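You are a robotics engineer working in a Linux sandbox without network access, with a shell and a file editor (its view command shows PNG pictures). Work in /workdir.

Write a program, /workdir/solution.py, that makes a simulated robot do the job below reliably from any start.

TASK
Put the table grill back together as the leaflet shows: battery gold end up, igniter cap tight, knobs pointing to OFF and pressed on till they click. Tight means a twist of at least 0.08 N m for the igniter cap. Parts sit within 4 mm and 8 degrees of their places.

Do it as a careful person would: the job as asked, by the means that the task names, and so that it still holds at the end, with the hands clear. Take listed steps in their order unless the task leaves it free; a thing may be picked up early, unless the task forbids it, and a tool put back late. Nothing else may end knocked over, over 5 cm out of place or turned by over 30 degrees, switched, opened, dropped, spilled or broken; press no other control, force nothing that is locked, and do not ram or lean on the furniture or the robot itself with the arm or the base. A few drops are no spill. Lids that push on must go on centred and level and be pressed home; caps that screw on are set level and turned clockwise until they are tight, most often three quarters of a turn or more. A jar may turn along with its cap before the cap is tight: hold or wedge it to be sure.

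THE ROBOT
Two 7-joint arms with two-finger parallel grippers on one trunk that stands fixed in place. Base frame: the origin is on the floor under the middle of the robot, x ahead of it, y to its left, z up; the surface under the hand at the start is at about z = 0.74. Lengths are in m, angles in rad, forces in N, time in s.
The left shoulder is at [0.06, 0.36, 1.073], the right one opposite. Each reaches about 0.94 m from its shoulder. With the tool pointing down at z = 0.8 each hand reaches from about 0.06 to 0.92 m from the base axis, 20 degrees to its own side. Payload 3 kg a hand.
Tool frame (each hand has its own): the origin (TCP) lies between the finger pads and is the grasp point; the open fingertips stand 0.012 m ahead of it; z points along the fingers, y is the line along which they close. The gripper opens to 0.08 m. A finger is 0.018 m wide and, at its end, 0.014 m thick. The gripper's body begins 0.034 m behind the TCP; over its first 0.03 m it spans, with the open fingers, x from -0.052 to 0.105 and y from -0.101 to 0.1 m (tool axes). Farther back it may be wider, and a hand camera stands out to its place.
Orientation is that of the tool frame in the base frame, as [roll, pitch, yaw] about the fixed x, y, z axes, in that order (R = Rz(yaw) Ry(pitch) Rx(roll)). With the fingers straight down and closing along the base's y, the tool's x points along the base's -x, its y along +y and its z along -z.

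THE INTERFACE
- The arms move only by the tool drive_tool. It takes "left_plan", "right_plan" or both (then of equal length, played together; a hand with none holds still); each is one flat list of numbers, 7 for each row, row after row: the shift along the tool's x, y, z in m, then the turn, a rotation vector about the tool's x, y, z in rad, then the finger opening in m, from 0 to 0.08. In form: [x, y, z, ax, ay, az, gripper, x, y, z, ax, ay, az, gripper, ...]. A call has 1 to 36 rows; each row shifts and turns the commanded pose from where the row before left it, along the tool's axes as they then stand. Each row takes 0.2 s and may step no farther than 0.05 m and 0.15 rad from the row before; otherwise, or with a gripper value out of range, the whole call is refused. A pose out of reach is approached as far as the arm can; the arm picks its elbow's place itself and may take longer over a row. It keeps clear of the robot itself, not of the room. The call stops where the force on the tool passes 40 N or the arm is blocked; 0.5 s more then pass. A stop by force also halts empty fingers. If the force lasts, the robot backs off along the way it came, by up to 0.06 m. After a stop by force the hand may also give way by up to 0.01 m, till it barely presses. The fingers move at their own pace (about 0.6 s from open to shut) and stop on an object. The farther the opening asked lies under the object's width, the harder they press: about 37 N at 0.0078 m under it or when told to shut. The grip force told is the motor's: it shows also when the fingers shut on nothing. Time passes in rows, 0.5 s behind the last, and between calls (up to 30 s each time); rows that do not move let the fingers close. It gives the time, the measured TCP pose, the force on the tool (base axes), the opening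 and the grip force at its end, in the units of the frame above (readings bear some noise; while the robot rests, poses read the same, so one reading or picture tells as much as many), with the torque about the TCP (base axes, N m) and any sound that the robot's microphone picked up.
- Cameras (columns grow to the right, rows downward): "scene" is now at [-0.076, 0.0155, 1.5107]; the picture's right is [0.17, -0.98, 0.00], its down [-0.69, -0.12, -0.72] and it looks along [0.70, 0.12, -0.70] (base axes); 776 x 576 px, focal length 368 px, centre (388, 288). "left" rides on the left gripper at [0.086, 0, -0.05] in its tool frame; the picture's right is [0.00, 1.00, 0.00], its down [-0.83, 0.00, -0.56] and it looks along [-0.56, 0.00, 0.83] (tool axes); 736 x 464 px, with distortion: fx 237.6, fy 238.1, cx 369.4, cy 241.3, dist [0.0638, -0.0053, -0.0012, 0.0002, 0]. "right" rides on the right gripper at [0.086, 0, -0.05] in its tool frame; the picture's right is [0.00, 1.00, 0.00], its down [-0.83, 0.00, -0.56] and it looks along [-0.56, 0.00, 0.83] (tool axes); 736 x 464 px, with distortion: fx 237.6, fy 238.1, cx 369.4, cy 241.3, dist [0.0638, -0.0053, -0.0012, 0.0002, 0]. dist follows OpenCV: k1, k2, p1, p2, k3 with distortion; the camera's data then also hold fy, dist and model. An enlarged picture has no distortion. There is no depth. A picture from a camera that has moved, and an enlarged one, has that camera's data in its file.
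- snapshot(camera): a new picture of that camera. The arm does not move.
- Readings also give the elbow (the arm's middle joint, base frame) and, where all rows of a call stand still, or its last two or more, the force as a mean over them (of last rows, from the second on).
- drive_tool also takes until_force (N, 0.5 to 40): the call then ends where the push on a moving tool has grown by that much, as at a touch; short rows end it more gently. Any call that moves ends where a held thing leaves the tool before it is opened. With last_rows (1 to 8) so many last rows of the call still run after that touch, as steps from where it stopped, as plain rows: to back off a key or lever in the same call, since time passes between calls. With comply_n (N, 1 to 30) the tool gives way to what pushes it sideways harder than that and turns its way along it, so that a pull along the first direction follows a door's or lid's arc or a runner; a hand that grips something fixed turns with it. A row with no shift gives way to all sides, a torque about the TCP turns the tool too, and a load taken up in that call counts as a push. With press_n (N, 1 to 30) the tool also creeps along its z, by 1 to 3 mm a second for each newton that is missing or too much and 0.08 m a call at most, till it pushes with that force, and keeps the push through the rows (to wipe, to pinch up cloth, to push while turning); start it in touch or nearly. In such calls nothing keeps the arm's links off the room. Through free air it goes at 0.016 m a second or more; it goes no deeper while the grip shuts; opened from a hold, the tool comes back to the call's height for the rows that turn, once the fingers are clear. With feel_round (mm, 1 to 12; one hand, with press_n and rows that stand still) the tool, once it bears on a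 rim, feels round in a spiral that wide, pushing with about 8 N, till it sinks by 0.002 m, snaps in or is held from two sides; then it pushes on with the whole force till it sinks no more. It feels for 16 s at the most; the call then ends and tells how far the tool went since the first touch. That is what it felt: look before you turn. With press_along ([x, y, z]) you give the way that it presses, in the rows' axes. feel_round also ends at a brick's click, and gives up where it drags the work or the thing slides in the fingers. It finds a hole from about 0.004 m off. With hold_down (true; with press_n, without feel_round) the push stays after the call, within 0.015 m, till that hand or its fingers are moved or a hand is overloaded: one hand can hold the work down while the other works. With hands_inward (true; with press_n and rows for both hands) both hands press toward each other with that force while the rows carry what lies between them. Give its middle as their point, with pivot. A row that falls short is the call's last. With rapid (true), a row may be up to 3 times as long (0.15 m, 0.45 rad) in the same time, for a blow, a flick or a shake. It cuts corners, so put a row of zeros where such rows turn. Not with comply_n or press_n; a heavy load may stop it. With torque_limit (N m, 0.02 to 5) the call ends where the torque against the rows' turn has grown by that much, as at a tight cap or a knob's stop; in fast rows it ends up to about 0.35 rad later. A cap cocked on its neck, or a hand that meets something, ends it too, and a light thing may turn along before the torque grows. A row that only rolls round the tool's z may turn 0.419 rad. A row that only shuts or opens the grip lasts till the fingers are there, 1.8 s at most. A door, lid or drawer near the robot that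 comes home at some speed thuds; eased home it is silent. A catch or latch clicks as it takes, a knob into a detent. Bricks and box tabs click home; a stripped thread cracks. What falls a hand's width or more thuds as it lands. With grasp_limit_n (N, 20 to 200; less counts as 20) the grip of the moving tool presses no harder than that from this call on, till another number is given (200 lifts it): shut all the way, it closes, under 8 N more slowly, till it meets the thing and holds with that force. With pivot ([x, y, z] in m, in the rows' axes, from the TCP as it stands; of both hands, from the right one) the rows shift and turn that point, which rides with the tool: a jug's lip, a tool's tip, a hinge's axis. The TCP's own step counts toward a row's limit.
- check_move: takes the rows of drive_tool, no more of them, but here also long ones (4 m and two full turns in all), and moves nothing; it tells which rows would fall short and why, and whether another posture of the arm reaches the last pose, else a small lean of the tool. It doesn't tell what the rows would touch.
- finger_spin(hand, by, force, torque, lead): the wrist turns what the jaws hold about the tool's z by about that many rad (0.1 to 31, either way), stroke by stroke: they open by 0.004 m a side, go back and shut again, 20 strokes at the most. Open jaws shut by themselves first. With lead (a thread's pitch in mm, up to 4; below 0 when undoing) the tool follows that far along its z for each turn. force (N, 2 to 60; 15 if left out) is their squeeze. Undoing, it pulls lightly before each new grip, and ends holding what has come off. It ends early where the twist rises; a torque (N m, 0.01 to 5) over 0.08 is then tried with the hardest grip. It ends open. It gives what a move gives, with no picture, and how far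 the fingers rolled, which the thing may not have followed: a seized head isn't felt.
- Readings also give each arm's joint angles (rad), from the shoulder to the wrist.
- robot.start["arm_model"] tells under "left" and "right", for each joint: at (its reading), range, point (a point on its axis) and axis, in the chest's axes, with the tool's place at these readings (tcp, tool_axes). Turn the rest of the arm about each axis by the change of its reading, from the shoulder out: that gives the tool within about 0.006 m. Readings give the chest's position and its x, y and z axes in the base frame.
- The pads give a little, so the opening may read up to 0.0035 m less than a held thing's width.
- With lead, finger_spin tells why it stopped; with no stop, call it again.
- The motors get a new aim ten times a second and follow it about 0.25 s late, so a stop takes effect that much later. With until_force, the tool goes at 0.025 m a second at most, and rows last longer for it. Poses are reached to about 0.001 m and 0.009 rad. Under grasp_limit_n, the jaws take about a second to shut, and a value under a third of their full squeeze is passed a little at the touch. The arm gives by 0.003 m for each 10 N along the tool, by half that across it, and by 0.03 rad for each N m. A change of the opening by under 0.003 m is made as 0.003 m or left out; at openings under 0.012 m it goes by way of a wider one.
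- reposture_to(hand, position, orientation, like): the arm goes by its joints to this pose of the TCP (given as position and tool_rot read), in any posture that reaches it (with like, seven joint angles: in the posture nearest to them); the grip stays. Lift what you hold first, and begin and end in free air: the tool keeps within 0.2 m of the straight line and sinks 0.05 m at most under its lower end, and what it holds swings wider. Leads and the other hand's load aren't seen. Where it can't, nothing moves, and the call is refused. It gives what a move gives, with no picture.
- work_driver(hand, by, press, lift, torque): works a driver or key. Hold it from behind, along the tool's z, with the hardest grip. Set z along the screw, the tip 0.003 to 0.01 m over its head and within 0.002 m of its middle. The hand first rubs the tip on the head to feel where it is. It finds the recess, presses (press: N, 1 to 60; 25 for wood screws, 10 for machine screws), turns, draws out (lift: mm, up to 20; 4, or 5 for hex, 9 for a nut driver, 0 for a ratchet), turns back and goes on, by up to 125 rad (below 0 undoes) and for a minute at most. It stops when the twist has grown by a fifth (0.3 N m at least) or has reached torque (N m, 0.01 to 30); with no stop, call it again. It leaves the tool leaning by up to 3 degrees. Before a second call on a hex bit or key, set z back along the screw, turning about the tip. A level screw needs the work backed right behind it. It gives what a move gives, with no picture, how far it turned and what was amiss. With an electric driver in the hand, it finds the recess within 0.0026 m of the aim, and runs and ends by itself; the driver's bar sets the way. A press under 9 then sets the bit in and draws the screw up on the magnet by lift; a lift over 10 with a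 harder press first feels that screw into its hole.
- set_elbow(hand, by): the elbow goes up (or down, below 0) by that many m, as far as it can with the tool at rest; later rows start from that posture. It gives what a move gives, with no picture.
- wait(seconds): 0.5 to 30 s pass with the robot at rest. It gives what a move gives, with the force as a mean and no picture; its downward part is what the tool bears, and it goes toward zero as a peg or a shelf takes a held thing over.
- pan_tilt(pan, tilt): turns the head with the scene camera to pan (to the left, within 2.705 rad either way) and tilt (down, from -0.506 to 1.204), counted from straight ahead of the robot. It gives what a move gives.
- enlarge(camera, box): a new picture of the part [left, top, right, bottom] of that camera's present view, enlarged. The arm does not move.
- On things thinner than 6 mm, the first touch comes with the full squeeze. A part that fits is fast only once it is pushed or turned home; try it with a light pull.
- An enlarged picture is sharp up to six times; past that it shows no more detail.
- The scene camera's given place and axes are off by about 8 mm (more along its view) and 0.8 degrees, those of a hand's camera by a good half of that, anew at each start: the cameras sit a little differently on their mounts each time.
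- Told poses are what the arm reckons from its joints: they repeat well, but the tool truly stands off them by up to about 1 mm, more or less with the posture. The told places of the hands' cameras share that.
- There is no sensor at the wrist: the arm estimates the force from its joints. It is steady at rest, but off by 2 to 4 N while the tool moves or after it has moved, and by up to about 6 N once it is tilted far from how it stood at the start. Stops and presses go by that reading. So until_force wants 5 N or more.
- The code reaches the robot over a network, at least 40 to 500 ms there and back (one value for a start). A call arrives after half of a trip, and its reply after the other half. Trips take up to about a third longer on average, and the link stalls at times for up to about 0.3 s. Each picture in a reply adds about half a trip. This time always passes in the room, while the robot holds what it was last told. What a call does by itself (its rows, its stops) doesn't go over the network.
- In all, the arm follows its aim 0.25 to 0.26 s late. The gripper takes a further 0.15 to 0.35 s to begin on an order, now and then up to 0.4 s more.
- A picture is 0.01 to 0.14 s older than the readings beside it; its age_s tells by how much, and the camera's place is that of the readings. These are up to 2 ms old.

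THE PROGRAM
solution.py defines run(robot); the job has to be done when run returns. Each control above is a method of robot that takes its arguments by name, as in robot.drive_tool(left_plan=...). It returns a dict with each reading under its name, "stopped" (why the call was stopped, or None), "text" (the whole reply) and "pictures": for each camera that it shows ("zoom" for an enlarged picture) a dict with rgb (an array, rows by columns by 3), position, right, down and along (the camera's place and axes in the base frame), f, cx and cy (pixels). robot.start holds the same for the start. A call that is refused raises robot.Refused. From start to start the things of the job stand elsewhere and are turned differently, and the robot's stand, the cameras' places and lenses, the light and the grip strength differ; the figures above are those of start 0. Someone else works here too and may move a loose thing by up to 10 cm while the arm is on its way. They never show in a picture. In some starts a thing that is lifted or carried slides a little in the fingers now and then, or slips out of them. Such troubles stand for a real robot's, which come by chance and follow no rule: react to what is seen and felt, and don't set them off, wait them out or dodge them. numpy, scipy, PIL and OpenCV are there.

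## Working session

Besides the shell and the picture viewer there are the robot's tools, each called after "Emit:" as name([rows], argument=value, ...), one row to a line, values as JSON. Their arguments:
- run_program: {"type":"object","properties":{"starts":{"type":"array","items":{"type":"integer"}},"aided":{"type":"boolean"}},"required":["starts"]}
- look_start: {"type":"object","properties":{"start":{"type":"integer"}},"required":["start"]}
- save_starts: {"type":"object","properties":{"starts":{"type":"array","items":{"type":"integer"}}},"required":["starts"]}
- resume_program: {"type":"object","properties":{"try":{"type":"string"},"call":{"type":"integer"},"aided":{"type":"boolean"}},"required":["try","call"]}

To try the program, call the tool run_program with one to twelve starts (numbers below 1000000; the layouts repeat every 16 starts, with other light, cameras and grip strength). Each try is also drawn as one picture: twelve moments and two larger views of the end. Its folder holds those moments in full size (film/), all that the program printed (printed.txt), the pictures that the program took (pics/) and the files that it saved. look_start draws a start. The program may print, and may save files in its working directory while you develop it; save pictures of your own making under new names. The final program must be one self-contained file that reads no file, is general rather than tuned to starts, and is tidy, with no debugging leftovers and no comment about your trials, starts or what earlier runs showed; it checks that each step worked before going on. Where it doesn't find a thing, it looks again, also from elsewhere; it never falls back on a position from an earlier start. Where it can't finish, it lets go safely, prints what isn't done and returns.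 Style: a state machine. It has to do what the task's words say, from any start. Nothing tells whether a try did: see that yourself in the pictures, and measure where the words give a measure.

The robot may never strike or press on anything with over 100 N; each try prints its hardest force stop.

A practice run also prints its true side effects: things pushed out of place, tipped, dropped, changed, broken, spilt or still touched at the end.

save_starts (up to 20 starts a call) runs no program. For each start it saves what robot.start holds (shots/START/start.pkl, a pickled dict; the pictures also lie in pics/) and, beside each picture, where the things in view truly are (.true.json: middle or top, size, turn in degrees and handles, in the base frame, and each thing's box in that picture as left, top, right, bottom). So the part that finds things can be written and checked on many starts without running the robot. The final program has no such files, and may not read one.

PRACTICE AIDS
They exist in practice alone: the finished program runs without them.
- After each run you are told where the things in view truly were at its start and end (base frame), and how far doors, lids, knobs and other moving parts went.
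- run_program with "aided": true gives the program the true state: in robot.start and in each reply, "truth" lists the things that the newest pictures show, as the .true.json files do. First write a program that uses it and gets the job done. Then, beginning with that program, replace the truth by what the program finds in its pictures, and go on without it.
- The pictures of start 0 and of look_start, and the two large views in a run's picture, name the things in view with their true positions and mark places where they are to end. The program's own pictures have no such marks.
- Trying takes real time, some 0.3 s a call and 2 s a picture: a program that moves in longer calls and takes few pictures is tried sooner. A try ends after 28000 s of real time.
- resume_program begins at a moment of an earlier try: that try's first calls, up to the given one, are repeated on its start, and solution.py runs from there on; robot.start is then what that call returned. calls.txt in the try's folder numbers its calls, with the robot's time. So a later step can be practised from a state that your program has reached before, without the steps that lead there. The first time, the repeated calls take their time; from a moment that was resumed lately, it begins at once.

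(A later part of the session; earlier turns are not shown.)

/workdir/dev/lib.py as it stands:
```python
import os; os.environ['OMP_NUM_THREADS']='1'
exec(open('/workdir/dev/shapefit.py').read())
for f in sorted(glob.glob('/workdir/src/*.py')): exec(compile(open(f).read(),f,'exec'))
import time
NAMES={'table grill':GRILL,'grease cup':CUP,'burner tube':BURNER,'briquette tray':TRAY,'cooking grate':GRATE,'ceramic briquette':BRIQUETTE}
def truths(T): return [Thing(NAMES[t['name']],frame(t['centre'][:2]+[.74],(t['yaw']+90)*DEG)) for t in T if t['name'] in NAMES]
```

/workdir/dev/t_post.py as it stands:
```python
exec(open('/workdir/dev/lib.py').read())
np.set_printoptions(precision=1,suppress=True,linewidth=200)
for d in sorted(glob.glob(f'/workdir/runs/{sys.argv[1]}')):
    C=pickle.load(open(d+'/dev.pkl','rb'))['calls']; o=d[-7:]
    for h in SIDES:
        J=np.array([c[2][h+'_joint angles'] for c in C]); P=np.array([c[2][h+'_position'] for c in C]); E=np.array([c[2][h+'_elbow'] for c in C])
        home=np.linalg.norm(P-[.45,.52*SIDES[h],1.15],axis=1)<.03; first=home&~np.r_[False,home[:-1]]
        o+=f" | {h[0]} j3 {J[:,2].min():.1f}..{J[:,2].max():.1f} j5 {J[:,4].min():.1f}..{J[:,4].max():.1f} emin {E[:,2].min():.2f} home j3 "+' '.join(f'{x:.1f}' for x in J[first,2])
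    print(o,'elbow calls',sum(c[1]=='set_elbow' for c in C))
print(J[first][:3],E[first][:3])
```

```bash
cd /workdir && cat dev/build.py dev/hooks.py dev/x_chaos.py dev/rl.py dev/sf.py dev/lg.py dev/ed.py
```

```text
"""build.py [final] | [resume RUN CALL] [-p N] [-x extra.py]"""
import sys,glob,pickle,re
a=sys.argv[1:]
s=''.join(open(f).read() for f in sorted(glob.glob('/workdir/src/*.py')))
if 'final' in a:
    s=''.join(l for l in s.splitlines(True) if not l.rstrip().endswith('#DEV'))
    s=re.sub(r'\n{4,}','\n\n\n',s); s=re.sub(r'\n+(# -{20})',r'\n\n\n\1',s).rstrip()+'\n'
else:
    s+=open('/workdir/dev/hooks.py').read()
    if 'resume' in a:
        i=a.index('resume'); st=[x for x in pickle.load(open(glob.glob(f'/workdir/runs/{a[i+1]}*/dev.pkl')[0],'rb'))['states'] if x['call']==int(a[i+2])][0]
        s+=f'RESUME = {pickle.dumps(st)!r}\n'
    if '-p' in a: s+=f'PATIENCE = {a[a.index("-p")+1]}\n'
    if '-x' in a: s+=open(a[a.index('-x')+1]).read()
compile(s,'solution.py','exec'); open('/workdir/solution.py','w').write(s); print(len(s.splitlines()),'lines')


# ---- DEV hooks
import pickle, time, os, traceback, copy
np.set_printoptions(precision=1, suppress=True, linewidth=220)
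_L = open("log.txt", "w"); _FITS = []; _CALLS = []; _TRUTH = {}; _STATES = []; _N = dict(pic=0, call=0)
def note(*a): print(*a, file=_L, flush=True)
_SH = {id(k.shape): k.name for k in (GRILL, LEAFLET, HOLDER, CUP, BURNER, TRAY, BRIQUETTE, GRATE, BATTERY, CAP, KNOB)}
_K = {k.name: k for k in (GRILL, LEAFLET, HOLDER, CUP, BURNER, TRAY, BRIQUETTE, GRATE, BATTERY, CAP, KNOB)}
def _sn(shape): return _SH.get(id(shape)) or round(2e3 * abs(shape.solids[1].corners[:, 1]).min())
_fit = fit
def fit(views, shape, pose, spans, slack=np.zeros(6), blockers=(), pivot=None):
    p, s = _fit(views, shape, pose, spans, slack, blockers, pivot)
    if traceback.extract_stack(limit=2)[0].name != "refined":
        pv = frame(apply(pose, shape.middle)) if pivot is None else pivot
        t = twist_of(inv(pv) @ p @ inv(pose) @ pv)
        note(f"   fit{len(_FITS)} pic{'+'.join(str(v.number) for v in views)} {_sn(shape)} s={s:.2f} mm", t[:3] * 1e3, "deg", t[3:] / DEG)
        _FITS.append(dict(pic=views[-1].number, views=[(v.number, inv(v.told) @ v.pose, [(_sn(a), b) for a, b in v.blockers]) for v in views], shape=_sn(shape), guess=pose, spans=spans, slack=slack, pivot=pivot, blockers=[(_sn(a), b) for a, b in blockers], pose=p, support=s))
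    return p, s
_look = Camera.look
def _look2(self, *a, **k):
    v = _look(self, *a, **k); _N["pic"] += 1; v.number = _N["pic"]; return v
Camera.look = _look2
_call = Link.call
def _call2(self, control, **k):
    r = _call(self, control, **k); _N["call"] += 1
    if "left_position" in r: _CALLS.append((_N["call"], control, {a: b for a, b in r.items() if a not in ("pictures", "truth", "text")}))
    if control == "enlarge" and "truth" in r: _TRUTH[_N["pic"] + 1] = r["truth"]
    if control not in ("enlarge",):
        h = k.get("hand") or ("left" if "left_plan" in k else "right")
        extra = [l for l in r["text"].split("\n") if not l.startswith(("left_", "right_", "time", "chest", "head", "truth"))]
        extra = [l for l in extra if l.strip()]
        opts = {a: b for a, b in k.items() if not a.endswith("plan") and a != "press_along"}
        if control != "wait": note(f"  c{_N['call']} t{r['time']:.0f} {h[0]} {len(k.get(h + '_plan', [])) // 7 or control} {opts or ''} z={(r[h + '_position'][2] - .74) * 1e3:.1f} w={r[h + '_gripper_width'] * 1e3:.1f} F", np.array(r[h + "_force"]), f"e{r[h + '_elbow'][2]:.2f} j3={r[h + '_joint angles'][2]:.1f}", r["stopped"] or "", " | ".join(extra)[:400])
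        elif "heard" in r["text"]: note("  wait", extra)
    return r
Link.call = _call2
_move = Hand.move
def _move2(self, *poses, **k):
    ok = _move(self, *poses, **k); e = (self.pose - poses[-1])[:3, 3] * 1e3; a = Rotation.from_matrix(self.pose[:3, :3] @ poses[-1][:3, :3].T).as_rotvec() * 1e3
    note("     err", e, a.round()); return ok
Hand.move = _move2
def _show(m):
    def d(st):
        T = st.pose @ m.grip.pose; h, r, l = Rotation.from_matrix(T[:3, :3] @ FINGERS_DOWN).as_euler("ZXY", degrees=True); return f"({T[0,3]:.3f},{T[1,3]:.3f} h{h:.0f} c{st.cost:.1f})"
    h, r, l = Rotation.from_matrix(m.grip.pose[:3, :3] @ FINGERS_DOWN).as_euler("ZXY", degrees=True)
    return f"{m.thing.kind.name} {m.hand[0]} w{m.grip.width*1e3:.0f} l{-l:.0f} r{r:.0f} x{m.grip.pose[0,3]*1e3:.0f} {d(m.pick)}->{d(m.place)} up{m.place.rise*1e3:.0f} {'' if m.place.seat else 'RAKE' if m.place.raked else 'RELAY'}"
def _snap(job):
    b = job.bench
    return dict(call=_N["call"], pic=_N["pic"], things=[(t.kind.name, t.pose) for t in b.things], seats=[b.things.index(s.thing) if s.thing else None for s in b.seats], outline=b.outline,
                mounts={c.name: c.mount for c in [job.scene] + [h.camera for h in job.hands.values()]}, openings={n: h.opening for n, h in job.hands.items()})
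def _wrap(name):
    f = getattr(Assembly, name)
    @functools.wraps(f)
    def g(self):
        t0 = time.process_time(); m0 = self.move; note(f"{name.upper()} after call {_N['call']}")
        if name == "choose": _STATES.append(_snap(self))
        try: return f(self)
        except Trouble as t: note("  TROUBLE", t); raise
        finally:
            if name == "choose" and self.move is not m0: note("  MOVE", _show(self.move), f"cpu {time.process_time() - t0:.0f}")
            if name in ("check_seat", "review"): note("  HOME", LOG, "drift", self.hand.drift * 1e3); LOG.clear()
            if name in ("survey", "search"): note("  missing", [k.name for k in self.bench.missing()], [l for l in LOG if not isinstance(l, str) and l[2] + l[3] > 0.9], f"cpu {time.process_time() - t0:.0f}"); LOG.clear()
    setattr(Assembly, name, g)
for _n, _f in list(vars(Assembly).items()):
    if callable(_f) and _f.__code__.co_argcount == 1 and _n not in ("run", "bumped", "park") and not _n.startswith("_"): _wrap(_n)
RESUME = None
PATIENCE = AFTER = None
def run(robot):
    if RESUME:
        st = dict(robot.wait(seconds=0.5)); st["pictures"] = {c: robot.snapshot(camera=c)["pictures"][c] for c in ("scene", "left", "right")}; robot.start = st
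    job = Assembly(robot)
    job.scene_log = LOG
    if PATIENCE: job.patience = PATIENCE
    if RESUME:
        s = pickle.loads(RESUME); b = job.bench; b.things = [Thing(_K[n], p) for n, p in s["things"]]; b.grill = b.things[0]; b.outline = s["outline"]; job.uncalibrated = []; _N["call"] = s["call"]
        for seat, i in zip(b.seats, s["seats"]): seat.thing = None if i is None else b.things[i]
        job.scene.mount = s["mounts"]["scene"]
        for n, h in job.hands.items(): h.camera.mount, h.opening = s["mounts"][n], s["openings"][n]
        job.find_grill = job.choose
    try:
        job.run()
        g = job.bench.grill.pose
        job.scene.look(corners_of(job.bench.grill), 0.02); job.scene.look(apply(g, [[-0.086, 0.09, 0.07], [-0.086, -0.09, 0.07], [-0.2, 0, 0]]), 0.01)
        if AFTER: AFTER(job)
    except Exception: traceback.print_exc(file=_L); _L.flush(); raise
    finally:
        _STATES.append(_snap(job)); pickle.dump(dict(truth=_TRUTH, fits=_FITS, calls=_CALLS, states=_STATES), open("dev.pkl", "wb"))

import random
_choose = Assembly.choose
def _chaos(self):
    if getattr(self, "tumbled", False): return None if STOP else _choose(self)
    self.tumbled = True; b = self.bench; rnd = random.Random(int(b.grill.pose[0, 3] * 1e6)); left = dict(WHAT)
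    for thing in sorted(b.loose(), key=lambda t: t.pose[0, 3]):
        if left.get(thing.kind.name, 0) <= 0: continue
        picks = stands(Relief(without(b.things, thing)), thing.kind, thing.pose, thing.kind.grips)
        if cheapest(picks) > 2.5 or thing.pose[0, 3] < 0.63: continue
        key = min(picks, key=lambda k: picks[k].cost + k[1].cost); self.move = Move(thing, *key, picks[key], picks[key]); self.hand, self.thing = self.hands[key[0]], thing; thing.pose = picks[key].pose
        try:
            if self.approach() != self.grasp: continue
            self.grasp(); h = self.hand; p = shifted(h.pose, z=0.03); a = rnd.uniform(0.6, 1.0)
            sg = 1 if p[0, 0] < 0 else -1
            q = p @ (frame(roll=rnd.choice([-1, 1]) * 0.85) if thing.kind is BURNER or thing.kind is CUP else frame(pitch=-a * sg))
            h.move(p, q); h.set_jaws(key[1].width + 0.03); h.lift(0.03); h.move(shifted(p, z=0.02)); h.look([thing.pose[:3, 3]], 0.09); note("DROPPED", thing.kind.name, "pic", _N["pic"])
            self.held = None; left[thing.kind.name] -= 1
        except Trouble as t: note("skip", t); self.held = None
    return self.survey
_chaos.__name__ = "choose"; Assembly.choose = _chaos
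WHAT = {"briquette": 3, "grease cup": 1, "igniter cap": 1, "knob": 2, "battery": 1, "burner": 2}
STOP = True
exec(open('/workdir/dev/lib.py').read())
KINDS={k.name:k for k in(GRILL,LEAFLET,HOLDER,CUP,BURNER,TRAY,BRIQUETTE,GRATE,BATTERY,CAP,KNOB)}
def SH(n): return KINDS[n].shape if n in KINDS else hand_shape(n)
class Run:
    def __init__(s,name):
        s.d=glob.glob(f'/workdir/runs/{name}')[0]; s.name=s.d.split('/')[-1]; x=pickle.load(open(s.d+'/dev.pkl','rb')); s.fits=x['fits']; s.states=x['states']; s.pics=sorted(glob.glob(s.d+'/pics/*zoom.png'),key=lambda f:int(f.split('/')[-1].split('_')[0]))
    def view(s,n,mount=np.eye(4)): return load(s.pics[n-1],mount)
    def case(s,i):
        f=s.fits[i]; vs=[]
        for n,m,bl in f.get('views') or [(f['pic'],f['mount'],[])]:
            vs.append(s.view(n,m)); vs[-1].blockers=[(SH(a),b) for a,b in bl]
        return vs,SH(f['shape']),f,[(SH(a),b) for a,b in f['blockers']]
    def refit(s,i,**k):
        v,sh,f,bl=s.case(i); f={**f,**k}; return fit(v,sh,f['guess'],f['spans'],f['slack'],bl,f['pivot'])
    def draw(s,i,pose=None,crop=True):
        v,sh,f,bl=s.case(i); return overlay(v[-1],sh,f['pose'] if pose is None else pose,bl,crop=crop,gain=1.2)
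"""sf.py RUN:fit,fit,pPIC ... : draws fits (p = plain picture)"""
exec(open('/workdir/dev/rl.py').read())
ims=[];names=[]
for a in sys.argv[1:]:
    r,l=a.split(':'); R=Run(r)
    for i in l.split(','):
        im=R.view(int(i[1:])).rgb[...,::-1] if i[0]=='p' else R.draw(int(i),crop=False)
        ims.append(im[::-1,::-1] if im.shape[1]==736 else im); names.append(r+':'+i)
sheet(ims,'/workdir/pics/t.png',3 if len(ims)>4 else 2,*((520,330) if len(ims)>4 else (736,464)),rot=False,names=names)
"""lg.py RUN [from_call to_call]: short digest, or the full log between two calls"""
import sys,re,glob
for d in sorted(glob.glob(f'/workdir/runs/{sys.argv[1]}')):
    L=[re.sub(r' *(\| )?\w+ joints allow a turn about the tool.s z of: \[.*?\]','',l.rstrip()).replace("{'until_force': 8}",'uf').replace('. ','.0 ') for l in open(d+'/log.txt')]
    L=[re.sub(r' +',' ',l).replace('[ ','[').replace('-0.0','0').replace('0.0','0') for l in L]
    if len(sys.argv)>2:
        a,b=map(int,sys.argv[2:4]); c=0; o=''
        for l in L:
            m=re.match(r' c(\d+) ',l) or re.search(r'after call (\d+)',l)
            if m: c=int(m[1])
            if a<=c<=b: o+=(l if l.startswith(' err') else '\n'+l[:330])
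        print(o)
    else:
        print('==',d); o=''; st=''; n=0
        for l in L:
            m=re.match(r'([A-Z_]+) after call (\d+)',l)
            if m: st=m[1]; c=m[2]; n=0
            elif l.startswith(' MOVE'): o+=f'\n{c} '+re.sub(r'\(.*\)','',l[6:]).replace('briquette','briq')
            elif l.startswith(' fit') and not st.startswith('CALIB'):
                n+=1; m=re.search(r's=(\S+) mm \[(.*?)\] deg \[(.*?)\]',l); v=[float(x) for x in (m[2]+' '+m[3]).split()]
                if st=='APPROACH' and n>1: continue
                o+=f' |{st[:2]} {m[1][1:] if m[1][0]=="0" else m[1]}'+''.join(f' {k}{x:g}' for k,x in zip('xyzRPY',v) if abs(x)>=(3 if st=='APPROACH' else 1))
            elif l.startswith(' TROUBLE') or ('heard' in l and 'snap' not in l) or ('stopped' in l and 'twist' not in l) or 'Error' in l: o+='\n   !'+l[:200]
        print(o)
def sub(f,a,b,n=1):
    s=open(f).read(); assert a in s,(f,a); open(f,'w').write(s.replace(a,b,n))
def cut(f,a,b,new):
    """replace from the start of a up to (not including) b"""
    s=open(f).read(); i=s.index(a); j=s.index(b,i+1) if b else len(s); open(f,'w').write(s[:i]+new+s[j:])
```

```bash
cd /workdir && for s in 34 36 37 39; do echo == $s; grep -E "DROPPED|Trouble|: the|refused" runs/015_start$s/printed.txt | head -30; ls runs/015_start$s; done; python3 dev/t_post.py '015*' | tail -20
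```

```text
== 34
calls.txt
dev.pkl
film
film.png
log.txt
pics
printed.txt
solution.py
== 36
calls.txt
dev.pkl
film
film.png
log.txt
pics
printed.txt
solution.py
== 37
calls.txt
dev.pkl
film
film.png
log.txt
pics
printed.txt
solution.py
== 39
calls.txt
dev.pkl
film
film.png
log.txt
pics
printed.txt
solution.py
start34 | l j3 -0.4..0.7 j5 -0.8..0.1 emin 1.22 home j3  | r j3 -2.7..0.1 j5 -2.5..0.6 emin 1.04 home j3  elbow calls 13
start36 | l j3 -0.5..0.8 j5 -0.8..0.1 emin 1.25 home j3  | r j3 -2.7..0.1 j5 -2.4..0.6 emin 1.08 home j3  elbow calls 14
start37 | l j3 -0.5..0.8 j5 -0.6..0.6 emin 1.23 home j3  | r j3 -2.5..0.0 j5 -2.4..0.7 emin 1.05 home j3  elbow calls 13
start39 | l j3 -0.5..0.8 j5 -0.8..0.8 emin 1.25 home j3  | r j3 -2.7..0.0 j5 -2.3..0.8 emin 1.02 home j3  elbow calls 13
[] []
```

```bash
cd /workdir && for s in 34 36 37 39; do echo == $s; grep -E "DROPPED|TROUBLE|skip|refused|reposture|missing" runs/015_start$s/log.txt | cut -c1-260; done; cat dev/lib.py
```

```text
== 34
  c2 t6 l reposture_to {'hand': 'left', 'position': [0.5, 0.8, 1.12], 'orientation': [3.141592653589793, 0.0, 3.141592653589793], 'like': [-0.7853981633974483, 0.3, 0.0, 1.5, 0.0, 1.35, -0.7853981633974483]} z=380.3 w=80.0 F [0.9 0.3 1.3] e1.37 j3=-0.0  
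  c4 t14 r reposture_to {'hand': 'right', 'position': [0.5, -0.8, 1.12], 'orientation': [3.141592653589793, 0.0, 3.141592653589793], 'like': [0.7853981633974483, 0.3, 0.0, 1.5, 0.0, 1.35, 0.7853981633974483]} z=379.6 w=80.0 F [-0.4  1.3  1.1] e1.24 j3=-1.4  
  c6 t19 r reposture_to {'hand': 'right', 'position': [0.5, -0.8, 1.12], 'orientation': [3.141592653589793, 0.0, 3.141592653589793], 'like': [0.7853981633974483, 0.3, 0.0, 1.5, 0.0, 1.35, 0.7853981633974483]} z=380.0 w=80.0 F [-0.9  0.9  0.9] e1.24 j3=-1.4  
  c12 t30 r reposture_to {'hand': 'right', 'position': [0.5, -0.8, 1.12], 'orientation': [3.141592653589793, 0.0, 3.141592653589793], 'like': [0.7853981633974483, 0.3, 0.0, 1.5, 0.0, 1.35, 0.7853981633974483]} z=380.3 w=80.0 F [ 1.1  1.2 -0.3] e1.24 j3=-1.4  
  c16 t36 r reposture_to {'hand': 'right', 'position': [0.5, -0.8, 1.12], 'orientation': [3.141592653589793, 0.0, 3.141592653589793], 'like': [0.7853981633974483, 0.3, 0.0, 1.5, 0.0, 1.35, 0.7853981633974483]} z=380.3 w=80.0 F [ 0.7  0.8 -0.5] e1.24 j3=-1.4  
  c21 t48 l reposture_to {'hand': 'left', 'position': [0.5, 0.8, 1.12], 'orientation': [3.141592653589793, 0.0, 3.141592653589793], 'like': [-0.7853981633974483, 0.3, 0.0, 1.5, 0.0, 1.35, -0.7853981633974483]} z=380.0 w=20.1 F [2.  0.  0.3] e1.37 j3=0.0  
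  c22 t49 r reposture_to {'hand': 'right', 'position': [0.5, -0.8, 1.12], 'orientation': [3.141592653589793, 0.0, 3.141592653589793], 'like': [0.7853981633974483, 0.3, 0.0, 1.5, 0.0, 1.35, 0.7853981633974483]} z=380.3 w=80.0 F [1.  1.4 0.4] e1.24 j3=-1.4  
  c36 t82 r reposture_to {'hand': 'right', 'position': [0.5, -0.8, 1.12], 'orientation': [3.141592653589793, 0.0, 3.141592653589793], 'like': [0.7853981633974483, 0.3, 0.0, 1.5, 0.0, 1.35, 0.7853981633974483]} z=380.4 w=20.1 F [0.1 1.9 1.8] e1.24 j3=-1.4  
  c38 t84 r reposture_to {'hand': 'right', 'position': [0.5, -0.8, 1.12], 'orientation': [3.141592653589793, 0.0, 3.141592653589793], 'like': [0.7853981633974483, 0.3, 0.0, 1.5, 0.0, 1.35, 0.7853981633974483]} z=380.6 w=20.1 F [0.1 1.9 1.7] e1.24 j3=-1.4  
  missing [] [('grill', 0.88, 0.4, 0.54, [0.833, 0.017]), ('briquette', 0.4, 0.53, 0.62, [0.599, -0.117]), ('briquette', 0.39, 0.54, 0.62, [0.699, -0.134]), ('briquette', 0.38, 0.57, 0.63, [0.778, -0.15]), ('briquette', 0.38, 0.54, 0.61, [0.692, -0.223]), ('br
  c46 t101 r reposture_to {'hand': 'right', 'position': [0.5, -0.8, 1.12], 'orientation': [3.141592653589793, 0.0, 3.141592653589793], 'like': [0.7853981633974483, 0.3, 0.0, 1.5, 0.0, 1.35, 0.7853981633974483]} z=380.5 w=20.1 F [0.1 1.8 1.6] e1.24 j3=-1.4  
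DROPPED knob pic 19
  c63 t136 r reposture_to {'hand': 'right', 'position': [0.5, -0.8, 1.12], 'orientation': [3.141592653589793, 0.0, 3.141592653589793], 'like': [0.7853981633974483, 0.3, 0.0, 1.5, 0.0, 1.35, 0.7853981633974483]} z=380.1 w=41.5 F [ 0.3  0.3 -0.4] e1.24 j3=-1.4  
DROPPED battery pic 21
  c79 t168 r reposture_to {'hand': 'right', 'position': [0.5, -0.8, 1.12], 'orientation': [3.141592653589793, 0.0, 3.141592653589793], 'like': [0.7853981633974483, 0.3, 0.0, 1.5, 0.0, 1.35, 0.7853981633974483]} z=379.6 w=44.0 F [ 0.5  0.8 -1.5] e1.24 j3=-1.4  
DROPPED briquette pic 23
  c96 t203 r reposture_to {'hand': 'right', 'position': [0.5, -0.8, 1.12], 'orientation': [3.141592653589793, 0.0, 3.141592653589793], 'like': [0.7853981633974483, 0.3, 0.0, 1.5, 0.0, 1.35, 0.7853981633974483]} z=380.6 w=71.0 F [ 1.4 -0.3 -1.4] e1.24 j3=-1.4  
DROPPED briquette pic 25
  c113 t238 r reposture_to {'hand': 'right', 'position': [0.5, -0.8, 1.12], 'orientation': [3.141592653589793, 0.0, 3.141592653589793], 'like': [0.7853981633974483, 0.3, 0.0, 1.5, 0.0, 1.35, 0.7853981633974483]} z=379.8 w=63.2 F [ 0.5  0.9 -0.8] e1.24 j3=-1.4 
DROPPED igniter cap pic 27
  c129 t271 r reposture_to {'hand': 'right', 'position': [0.5, -0.8, 1.12], 'orientation': [3.141592653589793, 0.0, 3.141592653589793], 'like': [0.7853981633974483, 0.3, 0.0, 1.5, 0.0, 1.35, 0.7853981633974483]} z=379.9 w=61.1 F [ 0.6  2.3 -0.4] e1.24 j3=-1.4 
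DROPPED burner pic 29
  c143 t296 r reposture_to {'hand': 'right', 'position': [0.5, -0.8, 1.12], 'orientation': [3.141592653589793, 0.0, 3.141592653589793], 'like': [0.7853981633974483, 0.3, 0.0, 1.5, 0.0, 1.35, 0.7853981633974483]} z=380.0 w=61.1 F [ 2.7  3.3 -0.2] e1.24 j3=-1.4 
DROPPED burner pic 31
  c158 t322 r reposture_to {'hand': 'right', 'position': [0.5, -0.8, 1.12], 'orientation': [3.141592653589793, 0.0, 3.141592653589793], 'like': [0.7853981633974483, 0.3, 0.0, 1.5, 0.0, 1.35, 0.7853981633974483]} z=380.1 w=61.1 F [1.3 2.4 1.2] e1.24 j3=-1.4  
DROPPED briquette pic 33
  c175 t359 r reposture_to {'hand': 'right', 'position': [0.5, -0.8, 1.12], 'orientation': [3.141592653589793, 0.0, 3.141592653589793], 'like': [0.7853981633974483, 0.3, 0.0, 1.5, 0.0, 1.35, 0.7853981633974483]} z=380.0 w=63.2 F [ 0.6  2.3 -0.5] e1.24 j3=-1.4 
DROPPED grease cup pic 35
  c192 t394 r reposture_to {'hand': 'right', 'position': [0.5, -0.8, 1.12], 'orientation': [3.141592653589793, 0.0, 3.141592653589793], 'like': [0.7853981633974483, 0.3, 0.0, 1.5, 0.0, 1.35, 0.7853981633974483]} z=380.3 w=65.7 F [ 1.4  1.6 -1.1] e1.24 j3=-1.4 
  missing ['briquette', 'battery', 'igniter cap'] [('briquette', 0.51, 0.56, 0.43, [0.696, -0.224]), ('briquette', 0.47, 0.45, 0.7, [0.779, -0.144]), ('briquette', 0.4, 0.53, 0.62, [0.599, -0.117]), ('briquette', 0.39, 0.57, 0.44, [0.696, -0.225]), ('briquette
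== 36
  c2 t7 l reposture_to {'hand': 'left', 'position': [0.5, 0.8, 1.12], 'orientation': [3.141592653589793, 0.0, 3.141592653589793], 'like': [-0.7853981633974483, 0.3, 0.0, 1.5, 0.0, 1.35, -0.7853981633974483]} z=380.0 w=80.0 F [ 0.8  0.  -2. ] e1.37 j3=-0.0  
  c4 t14 r reposture_to {'hand': 'right', 'position': [0.5, -0.8, 1.12], 'orientation': [3.141592653589793, 0.0, 3.141592653589793], 'like': [0.7853981633974483, 0.3, 0.0, 1.5, 0.0, 1.35, 0.7853981633974483]} z=379.6 w=80.0 F [ 0.  -0.2  1. ] e1.24 j3=-1.4  
  c6 t17 r reposture_to {'hand': 'right', 'position': [0.5, -0.8, 1.12], 'orientation': [3.141592653589793, 0.0, 3.141592653589793], 'like': [0.7853981633974483, 0.3, 0.0, 1.5, 0.0, 1.35, 0.7853981633974483]} z=380.1 w=80.0 F [-0.1 -0.3  1. ] e1.24 j3=-1.4  
  c12 t28 r reposture_to {'hand': 'right', 'position': [0.5, -0.8, 1.12], 'orientation': [3.141592653589793, 0.0, 3.141592653589793], 'like': [0.7853981633974483, 0.3, 0.0, 1.5, 0.0, 1.35, 0.7853981633974483]} z=380.1 w=80.0 F [-0.2  0.8  0.2] e1.24 j3=-1.4  
  c16 t34 r reposture_to {'hand': 'right', 'position': [0.5, -0.8, 1.12], 'orientation': [3.141592653589793, 0.0, 3.141592653589793], 'like': [0.7853981633974483, 0.3, 0.0, 1.5, 0.0, 1.35, 0.7853981633974483]} z=380.1 w=80.0 F [-0.6  2.2  0.5] e1.24 j3=-1.4  
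  c21 t46 l reposture_to {'hand': 'left', 'position': [0.5, 0.8, 1.12], 'orientation': [3.141592653589793, 0.0, 3.141592653589793], 'like': [-0.7853981633974483, 0.3, 0.0, 1.5, 0.0, 1.35, -0.7853981633974483]} z=380.2 w=19.7 F [ 1.8 -1.2  0.2] e1.37 j3=-0.0  
  c22 t47 r reposture_to {'hand': 'right', 'position': [0.5, -0.8, 1.12], 'orientation': [3.141592653589793, 0.0, 3.141592653589793], 'like': [0.7853981633974483, 0.3, 0.0, 1.5, 0.0, 1.35, 0.7853981633974483]} z=380.2 w=80.0 F [-0.7  0.7  0.1] e1.24 j3=-1.4  
  c36 t80 r reposture_to {'hand': 'right', 'position': [0.5, -0.8, 1.12], 'orientation': [3.141592653589793, 0.0, 3.141592653589793], 'like': [0.7853981633974483, 0.3, 0.0, 1.5, 0.0, 1.35, 0.7853981633974483]} z=380.2 w=19.5 F [-2.   0.7  0.1] e1.24 j3=-1.4  
  c38 t81 r reposture_to {'hand': 'right', 'position': [0.5, -0.8, 1.12], 'orientation': [3.141592653589793, 0.0, 3.141592653589793], 'like': [0.7853981633974483, 0.3, 0.0, 1.5, 0.0, 1.35, 0.7853981633974483]} z=380.0 w=19.5 F [-1.3  0.8 -0.2] e1.24 j3=-1.4  
  missing [] [('briquette', 0.79, 0.67, 0.82, [0.678, -0.134]), ('briquette', 0.69, 0.63, 0.8, [0.743, -0.143]), ('briquette', 0.51, 0.48, 0.91, [0.608, -0.118]), ('tray', 0.34, 0.39, 0.92, [0.926, 0.348]), ('grate', 0.31, 0.67, 0.91, [0.677, 0.252]), ('tray',
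  c46 t98 r reposture_to {'hand': 'right', 'position': [0.5, -0.8, 1.12], 'orientation': [3.141592653589793, 0.0, 3.141592653589793], 'like': [0.7853981633974483, 0.3, 0.0, 1.5, 0.0, 1.35, 0.7853981633974483]} z=380.0 w=19.5 F [-1.2  0.7 -0.2] e1.24 j3=-1.4  
DROPPED briquette pic 19
  c63 t133 r reposture_to {'hand': 'right', 'position': [0.5, -0.8, 1.12], 'orientation': [3.141592653589793, 0.0, 3.141592653589793], 'like': [0.7853981633974483, 0.3, 0.0, 1.5, 0.0, 1.35, 0.7853981633974483]} z=379.9 w=70.8 F [-0.1  0.2 -0.2] e1.24 j3=-1.4  
DROPPED knob pic 21
  c80 t168 r reposture_to {'hand': 'right', 'position': [0.5, -0.8, 1.12], 'orientation': [3.141592653589793, 0.0, 3.141592653589793], 'like': [0.7853981633974483, 0.3, 0.0, 1.5, 0.0, 1.35, 0.7853981633974483]} z=380.2 w=41.2 F [-0.4  0.3 -0.2] e1.24 j3=-1.4  
DROPPED briquette pic 23
  c97 t205 r reposture_to {'hand': 'right', 'position': [0.5, -0.8, 1.12], 'orientation': [3.141592653589793, 0.0, 3.141592653589793], 'like': [0.7853981633974483, 0.3, 0.0, 1.5, 0.0, 1.35, 0.7853981633974483]} z=380.2 w=63.0 F [-0.9  0.4 -0.3] e1.24 j3=-1.4  
DROPPED burner pic 25
  c111 t230 r reposture_to {'hand': 'right', 'position': [0.5, -0.8, 1.12], 'orientation': [3.141592653589793, 0.0, 3.141592653589793], 'like': [0.7853981633974483, 0.3, 0.0, 1.5, 0.0, 1.35, 0.7853981633974483]} z=380.1 w=63.0 F [-0.7  0.6 -0.9] e1.24 j3=-1.4 
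  TROUBLE something is in the way beside the burner
skip something is in the way beside the burner
  c118 t245 r reposture_to {'hand': 'right', 'position': [0.5, -0.8, 1.12], 'orientation': [3.141592653589793, 0.0, 3.141592653589793], 'like': [0.7853981633974483, 0.3, 0.0, 1.5, 0.0, 1.35, 0.7853981633974483]} z=380.2 w=63.0 F [-0.8  0.8  0.2] e1.24 j3=-1.4 
  TROUBLE the briquette is no longer where it was
skip the briquette is no longer where it was
  c125 t262 r reposture_to {'hand': 'right', 'position': [0.5, -0.8, 1.12], 'orientation': [3.141592653589793, 0.0, 3.141592653589793], 'like': [0.7853981633974483, 0.3, 0.0, 1.5, 0.0, 1.35, 0.7853981633974483]} z=380.6 w=53.1 F [-1.   1.4  0.7] e1.24 j3=-1.4 
DROPPED briquette pic 29
  c142 t298 r reposture_to {'hand': 'right', 'position': [0.5, -0.8, 1.12], 'orientation': [3.141592653589793, 0.0, 3.141592653589793], 'like': [0.7853981633974483, 0.3, 0.0, 1.5, 0.0, 1.35, 0.7853981633974483]} z=379.9 w=63.0 F [-0.1  1.4 -1.2] e1.24 j3=-1.4 
DROPPED grease cup pic 31
  c159 t334 r reposture_to {'hand': 'right', 'position': [0.5, -0.8, 1.12], 'orientation': [3.141592653589793, 0.0, 3.141592653589793], 'like': [0.7853981633974483, 0.3, 0.0, 1.5, 0.0, 1.35, 0.7853981633974483]} z=379.8 w=65.5 F [-0.9  1.  -1.5] e1.24 j3=-1.4 
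DROPPED battery pic 33
  c175 t369 r reposture_to {'hand': 'right', 'position': [0.5, -0.8, 1.12], 'orientation': [3.141592653589793, 0.0, 3.141592653589793], 'like': [0.7853981633974483, 0.3, 0.0, 1.5, 0.0, 1.35, 0.7853981633974483]} z=380.4 w=43.9 F [ 0.5  0.3 -0.2] e1.24 j3=-1.4 
  missing ['briquette', 'briquette', 'battery'] [('briquette', 0.81, 0.75, 0.53, [0.713, -0.173]), ('briquette', 0.49, 0.75, 0.53, [0.713, -0.173]), ('briquette', 0.45, 0.75, 0.53, [0.713, -0.173]), ('briquette', 0.41, 0.55, 0.76, [0.808, -0.171]), ('briquette
== 37
  c2 t6 l reposture_to {'hand': 'left', 'position': [0.5, 0.8, 1.12], 'orientation': [3.141592653589793, 0.0, 3.141592653589793], 'like': [-0.7853981633974483, 0.3, 0.0, 1.5, 0.0, 1.35, -0.7853981633974483]} z=380.2 w=80.0 F [ 0.2 -1.1 -0.5] e1.37 j3=-0.0  
  c4 t14 r reposture_to {'hand': 'right', 'position': [0.5, -0.8, 1.12], 'orientation': [3.141592653589793, 0.0, 3.141592653589793], 'like': [0.7853981633974483, 0.3, 0.0, 1.5, 0.0, 1.35, 0.7853981633974483]} z=379.4 w=80.0 F [-2.   0.3  1.7] e1.24 j3=-1.4  
  c6 t19 r reposture_to {'hand': 'right', 'position': [0.5, -0.8, 1.12], 'orientation': [3.141592653589793, 0.0, 3.141592653589793], 'like': [0.7853981633974483, 0.3, 0.0, 1.5, 0.0, 1.35, 0.7853981633974483]} z=379.6 w=80.0 F [-2.   0.4  1.7] e1.24 j3=-1.4  
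  c12 t29 r reposture_to {'hand': 'right', 'position': [0.5, -0.8, 1.12], 'orientation': [3.141592653589793, 0.0, 3.141592653589793], 'like': [0.7853981633974483, 0.3, 0.0, 1.5, 0.0, 1.35, 0.7853981633974483]} z=379.7 w=80.0 F [-2.7  1.2  0.8] e1.24 j3=-1.4  
  c16 t35 r reposture_to {'hand': 'right', 'position': [0.5, -0.8, 1.12], 'orientation': [3.141592653589793, 0.0, 3.141592653589793], 'like': [0.7853981633974483, 0.3, 0.0, 1.5, 0.0, 1.35, 0.7853981633974483]} z=379.7 w=80.0 F [-3.2  1.4  0.5] e1.24 j3=-1.4  
  c21 t48 l reposture_to {'hand': 'left', 'position': [0.5, 0.8, 1.12], 'orientation': [3.141592653589793, 0.0, 3.141592653589793], 'like': [-0.7853981633974483, 0.3, 0.0, 1.5, 0.0, 1.35, -0.7853981633974483]} z=380.3 w=20.0 F [0.7 0.4 1. ] e1.37 j3=-0.0  
  c22 t48 r reposture_to {'hand': 'right', 'position': [0.5, -0.8, 1.12], 'orientation': [3.141592653589793, 0.0, 3.141592653589793], 'like': [0.7853981633974483, 0.3, 0.0, 1.5, 0.0, 1.35, 0.7853981633974483]} z=380.1 w=80.0 F [-1.   0.1  1.9] e1.24 j3=-1.4  
  c36 t82 r reposture_to {'hand': 'right', 'position': [0.5, -0.8, 1.12], 'orientation': [3.141592653589793, 0.0, 3.141592653589793], 'like': [0.7853981633974483, 0.3, 0.0, 1.5, 0.0, 1.35, 0.7853981633974483]} z=380.1 w=20.2 F [-2.5  1.7  2.5] e1.24 j3=-1.4  
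  c38 t83 r reposture_to {'hand': 'right', 'position': [0.5, -0.8, 1.12], 'orientation': [3.141592653589793, 0.0, 3.141592653589793], 'like': [0.7853981633974483, 0.3, 0.0, 1.5, 0.0, 1.35, 0.7853981633974483]} z=380.3 w=20.2 F [-2.5  1.8  2.3] e1.24 j3=-1.4  
  missing [] [('grill', 0.81, 0.33, 0.58, [0.967, 0.114]), ('grate', 0.21, 0.52, 0.89, [0.887, 0.313]), ('tray', 0.89, 0.81, 0.83, [0.794, 0.562])] cpu 10
  c45 t96 r reposture_to {'hand': 'right', 'position': [0.5, -0.8, 1.12], 'orientation': [3.141592653589793, 0.0, 3.141592653589793], 'like': [0.7853981633974483, 0.3, 0.0, 1.5, 0.0, 1.35, 0.7853981633974483]} z=380.3 w=20.2 F [-2.4  1.8  2.5] e1.24 j3=-1.4  
DROPPED briquette pic 18
  c62 t132 r reposture_to {'hand': 'right', 'position': [0.5, -0.8, 1.12], 'orientation': [3.141592653589793, 0.0, 3.141592653589793], 'like': [0.7853981633974483, 0.3, 0.0, 1.5, 0.0, 1.35, 0.7853981633974483]} z=380.1 w=63.4 F [1.  1.5 2.5] e1.24 j3=-1.4  
DROPPED igniter cap pic 20
  c78 t165 r reposture_to {'hand': 'right', 'position': [0.5, -0.8, 1.12], 'orientation': [3.141592653589793, 0.0, 3.141592653589793], 'like': [0.7853981633974483, 0.3, 0.0, 1.5, 0.0, 1.35, 0.7853981633974483]} z=379.8 w=61.2 F [0.2 1.6 1.2] e1.24 j3=-1.4  
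DROPPED briquette pic 22
  c95 t202 r reposture_to {'hand': 'right', 'position': [0.5, -0.8, 1.12], 'orientation': [3.141592653589793, 0.0, 3.141592653589793], 'like': [0.7853981633974483, 0.3, 0.0, 1.5, 0.0, 1.35, 0.7853981633974483]} z=380.1 w=70.9 F [0.2 0.6 0.7] e1.24 j3=-1.4  
DROPPED burner pic 24
  c109 t227 r reposture_to {'hand': 'right', 'position': [0.5, -0.8, 1.12], 'orientation': [3.141592653589793, 0.0, 3.141592653589793], 'like': [0.7853981633974483, 0.3, 0.0, 1.5, 0.0, 1.35, 0.7853981633974483]} z=380.1 w=70.9 F [-0.1  1.3  0.9] e1.24 j3=-1.4 
  TROUBLE something is in the way beside the burner
skip something is in the way beside the burner
  c116 t242 r reposture_to {'hand': 'right', 'position': [0.5, -0.8, 1.12], 'orientation': [3.141592653589793, 0.0, 3.141592653589793], 'like': [0.7853981633974483, 0.3, 0.0, 1.5, 0.0, 1.35, 0.7853981633974483]} z=380.0 w=70.9 F [-1.5  1.6  1.3] e1.24 j3=-1.4 
DROPPED battery pic 27
  c132 t275 r reposture_to {'hand': 'right', 'position': [0.5, -0.8, 1.12], 'orientation': [3.141592653589793, 0.0, 3.141592653589793], 'like': [0.7853981633974483, 0.3, 0.0, 1.5, 0.0, 1.35, 0.7853981633974483]} z=380.1 w=44.2 F [-0.9  2.7  1.4] e1.24 j3=-1.4 
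DROPPED briquette pic 29
  c149 t310 r reposture_to {'hand': 'right', 'position': [0.5, -0.8, 1.12], 'orientation': [3.141592653589793, 0.0, 3.141592653589793], 'like': [0.7853981633974483, 0.3, 0.0, 1.5, 0.0, 1.35, 0.7853981633974483]} z=380.1 w=70.9 F [-0.1  2.2  3.4] e1.24 j3=-1.4 
DROPPED knob pic 31
  c166 t345 r reposture_to {'hand': 'right', 'position': [0.5, -0.8, 1.12], 'orientation': [3.141592653589793, 0.0, 3.141592653589793], 'like': [0.7853981633974483, 0.3, 0.0, 1.5, 0.0, 1.35, 0.7853981633974483]} z=379.7 w=41.4 F [-0.2  0.3  2. ] e1.24 j3=-1.4 
DROPPED grease cup pic 33
  c183 t380 r reposture_to {'hand': 'right', 'position': [0.5, -0.8, 1.12], 'orientation': [3.141592653589793, 0.0, 3.141592653589793], 'like': [0.7853981633974483, 0.3, 0.0, 1.5, 0.0, 1.35, 0.7853981633974483]} z=379.8 w=65.6 F [-0.5  1.8  2.3] e1.24 j3=-1.4 
  missing ['briquette', 'battery', 'igniter cap'] [('briquette', 0.86, 0.78, 0.56, [0.653, -0.127]), ('briquette', 0.57, 0.78, 0.55, [0.653, -0.127]), ('briquette', 0.55, 0.78, 0.55, [0.653, -0.127]), ('briquette', 0.5, 0.78, 0.55, [0.653, -0.127]), ('briquett
== 39
  c2 t6 l reposture_to {'hand': 'left', 'position': [0.5, 0.8, 1.12], 'orientation': [3.141592653589793, 0.0, 3.141592653589793], 'like': [-0.7853981633974483, 0.3, 0.0, 1.5, 0.0, 1.35, -0.7853981633974483]} z=379.9 w=80.0 F [ 0.3 -0.2 -0.1] e1.37 j3=-0.0  
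  c4 t14 r reposture_to {'hand': 'right', 'position': [0.5, -0.8, 1.12], 'orientation': [3.141592653589793, 0.0, 3.141592653589793], 'like': [0.7853981633974483, 0.3, 0.0, 1.5, 0.0, 1.35, 0.7853981633974483]} z=379.9 w=80.0 F [-0.5 -0.1  0.7] e1.24 j3=-1.4  
  c6 t18 r reposture_to {'hand': 'right', 'position': [0.5, -0.8, 1.12], 'orientation': [3.141592653589793, 0.0, 3.141592653589793], 'like': [0.7853981633974483, 0.3, 0.0, 1.5, 0.0, 1.35, 0.7853981633974483]} z=380.2 w=80.0 F [-0.4  0.   0.7] e1.24 j3=-1.4  
  c12 t28 r reposture_to {'hand': 'right', 'position': [0.5, -0.8, 1.12], 'orientation': [3.141592653589793, 0.0, 3.141592653589793], 'like': [0.7853981633974483, 0.3, 0.0, 1.5, 0.0, 1.35, 0.7853981633974483]} z=380.3 w=80.0 F [-0.8  0.   0.5] e1.24 j3=-1.4  
  c16 t33 r reposture_to {'hand': 'right', 'position': [0.5, -0.8, 1.12], 'orientation': [3.141592653589793, 0.0, 3.141592653589793], 'like': [0.7853981633974483, 0.3, 0.0, 1.5, 0.0, 1.35, 0.7853981633974483]} z=380.3 w=80.0 F [-1.2  0.2  0.1] e1.24 j3=-1.4  
  c21 t45 l reposture_to {'hand': 'left', 'position': [0.5, 0.8, 1.12], 'orientation': [3.141592653589793, 0.0, 3.141592653589793], 'like': [-0.7853981633974483, 0.3, 0.0, 1.5, 0.0, 1.35, -0.7853981633974483]} z=379.9 w=20.5 F [-0.6 -0.4  0.9] e1.37 j3=-0.0  
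  c22 t46 r reposture_to {'hand': 'right', 'position': [0.5, -0.8, 1.12], 'orientation': [3.141592653589793, 0.0, 3.141592653589793], 'like': [0.7853981633974483, 0.3, 0.0, 1.5, 0.0, 1.35, 0.7853981633974483]} z=380.3 w=80.0 F [-1.5  0.1  0.2] e1.24 j3=-1.4  
  c36 t76 r reposture_to {'hand': 'right', 'position': [0.5, -0.8, 1.12], 'orientation': [3.141592653589793, 0.0, 3.141592653589793], 'like': [0.7853981633974483, 0.3, 0.0, 1.5, 0.0, 1.35, 0.7853981633974483]} z=380.4 w=20.5 F [-0.3 -1.7 -0.4] e1.24 j3=-1.4  
  c38 t78 r reposture_to {'hand': 'right', 'position': [0.5, -0.8, 1.12], 'orientation': [3.141592653589793, 0.0, 3.141592653589793], 'like': [0.7853981633974483, 0.3, 0.0, 1.5, 0.0, 1.35, 0.7853981633974483]} z=380.3 w=20.5 F [ 0.2 -1.3 -0.6] e1.24 j3=-1.4  
  missing [] [('tray', 0.92, 0.85, 0.89, [0.912, 0.516])] cpu 10
  c45 t90 r reposture_to {'hand': 'right', 'position': [0.5, -0.8, 1.12], 'orientation': [3.141592653589793, 0.0, 3.141592653589793], 'like': [0.7853981633974483, 0.3, 0.0, 1.5, 0.0, 1.35, 0.7853981633974483]} z=380.2 w=20.5 F [ 0.3 -1.3 -0.6] e1.24 j3=-1.4  
DROPPED knob pic 18
  c62 t124 r reposture_to {'hand': 'right', 'position': [0.5, -0.8, 1.12], 'orientation': [3.141592653589793, 0.0, 3.141592653589793], 'like': [0.7853981633974483, 0.3, 0.0, 1.5, 0.0, 1.35, 0.7853981633974483]} z=380.0 w=41.3 F [ 0.8  0.4 -1.3] e1.24 j3=-1.4  
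DROPPED burner pic 20
  c77 t151 r reposture_to {'hand': 'right', 'position': [0.5, -0.8, 1.12], 'orientation': [3.141592653589793, 0.0, 3.141592653589793], 'like': [0.7853981633974483, 0.3, 0.0, 1.5, 0.0, 1.35, 0.7853981633974483]} z=380.2 w=41.3 F [-0.6  0.1  0.7] e1.24 j3=-1.4  
DROPPED briquette pic 22
  c94 t186 r reposture_to {'hand': 'right', 'position': [0.5, -0.8, 1.12], 'orientation': [3.141592653589793, 0.0, 3.141592653589793], 'like': [0.7853981633974483, 0.3, 0.0, 1.5, 0.0, 1.35, 0.7853981633974483]} z=379.5 w=70.7 F [ 0.5 -0.6  0.4] e1.24 j3=-1.4  
DROPPED burner pic 24
  c109 t214 r reposture_to {'hand': 'right', 'position': [0.5, -0.8, 1.12], 'orientation': [3.141592653589793, 0.0, 3.141592653589793], 'like': [0.7853981633974483, 0.3, 0.0, 1.5, 0.0, 1.35, 0.7853981633974483]} z=380.2 w=70.7 F [-0.1 -0.5 -0.5] e1.24 j3=-1.4 
DROPPED briquette pic 26
  c126 t248 r reposture_to {'hand': 'right', 'position': [0.5, -0.8, 1.12], 'orientation': [3.141592653589793, 0.0, 3.141592653589793], 'like': [0.7853981633974483, 0.3, 0.0, 1.5, 0.0, 1.35, 0.7853981633974483]} z=380.5 w=63.3 F [-0.8  0.1 -1.2] e1.24 j3=-1.4 
DROPPED briquette pic 28
  c143 t282 r reposture_to {'hand': 'right', 'position': [0.5, -0.8, 1.12], 'orientation': [3.141592653589793, 0.0, 3.141592653589793], 'like': [0.7853981633974483, 0.3, 0.0, 1.5, 0.0, 1.35, 0.7853981633974483]} z=379.9 w=63.3 F [-0.4  0.2 -0.8] e1.24 j3=-1.4 
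DROPPED battery pic 30
  c160 t316 r reposture_to {'hand': 'right', 'position': [0.5, -0.8, 1.12], 'orientation': [3.141592653589793, 0.0, 3.141592653589793], 'like': [0.7853981633974483, 0.3, 0.0, 1.5, 0.0, 1.35, 0.7853981633974483]} z=380.3 w=44.0 F [-0.9 -0.2 -0.2] e1.24 j3=-1.4 
  TROUBLE something is in the way beside the grease cup
skip something is in the way beside the grease cup
  c169 t337 r reposture_to {'hand': 'right', 'position': [0.5, -0.8, 1.12], 'orientation': [3.141592653589793, 0.0, 3.141592653589793], 'like': [0.7853981633974483, 0.3, 0.0, 1.5, 0.0, 1.35, 0.7853981633974483]} z=380.6 w=48.0 F [0.1 0.  0.1] e1.24 j3=-1.4  
  missing ['briquette', 'battery', 'knob'] [('briquette', 0.81, 0.76, 0.47, [0.785, -0.234]), ('briquette', 0.77, 0.69, 0.74, [0.759, -0.066]), ('briquette', 0.4, 0.78, 0.48, [0.787, -0.235]), ('briquette', 0.39, 0.76, 0.46, [0.785, -0.234]), ('briquette', 0.3
import os; os.environ['OMP_NUM_THREADS']='1'
exec(open('/workdir/dev/shapefit.py').read())
for f in sorted(glob.glob('/workdir/src/*.py')): exec(compile(open(f).read(),f,'exec'))
import time
NAMES={'table grill':GRILL,'grease cup':CUP,'burner tube':BURNER,'briquette tray':TRAY,'cooking grate':GRATE,'ceramic briquette':BRIQUETTE}
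def truths(T): return [Thing(NAMES[t['name']],frame(t['centre'][:2]+[.74],(t['yaw']+90)*DEG)) for t in T if t['name'] in NAMES]
```

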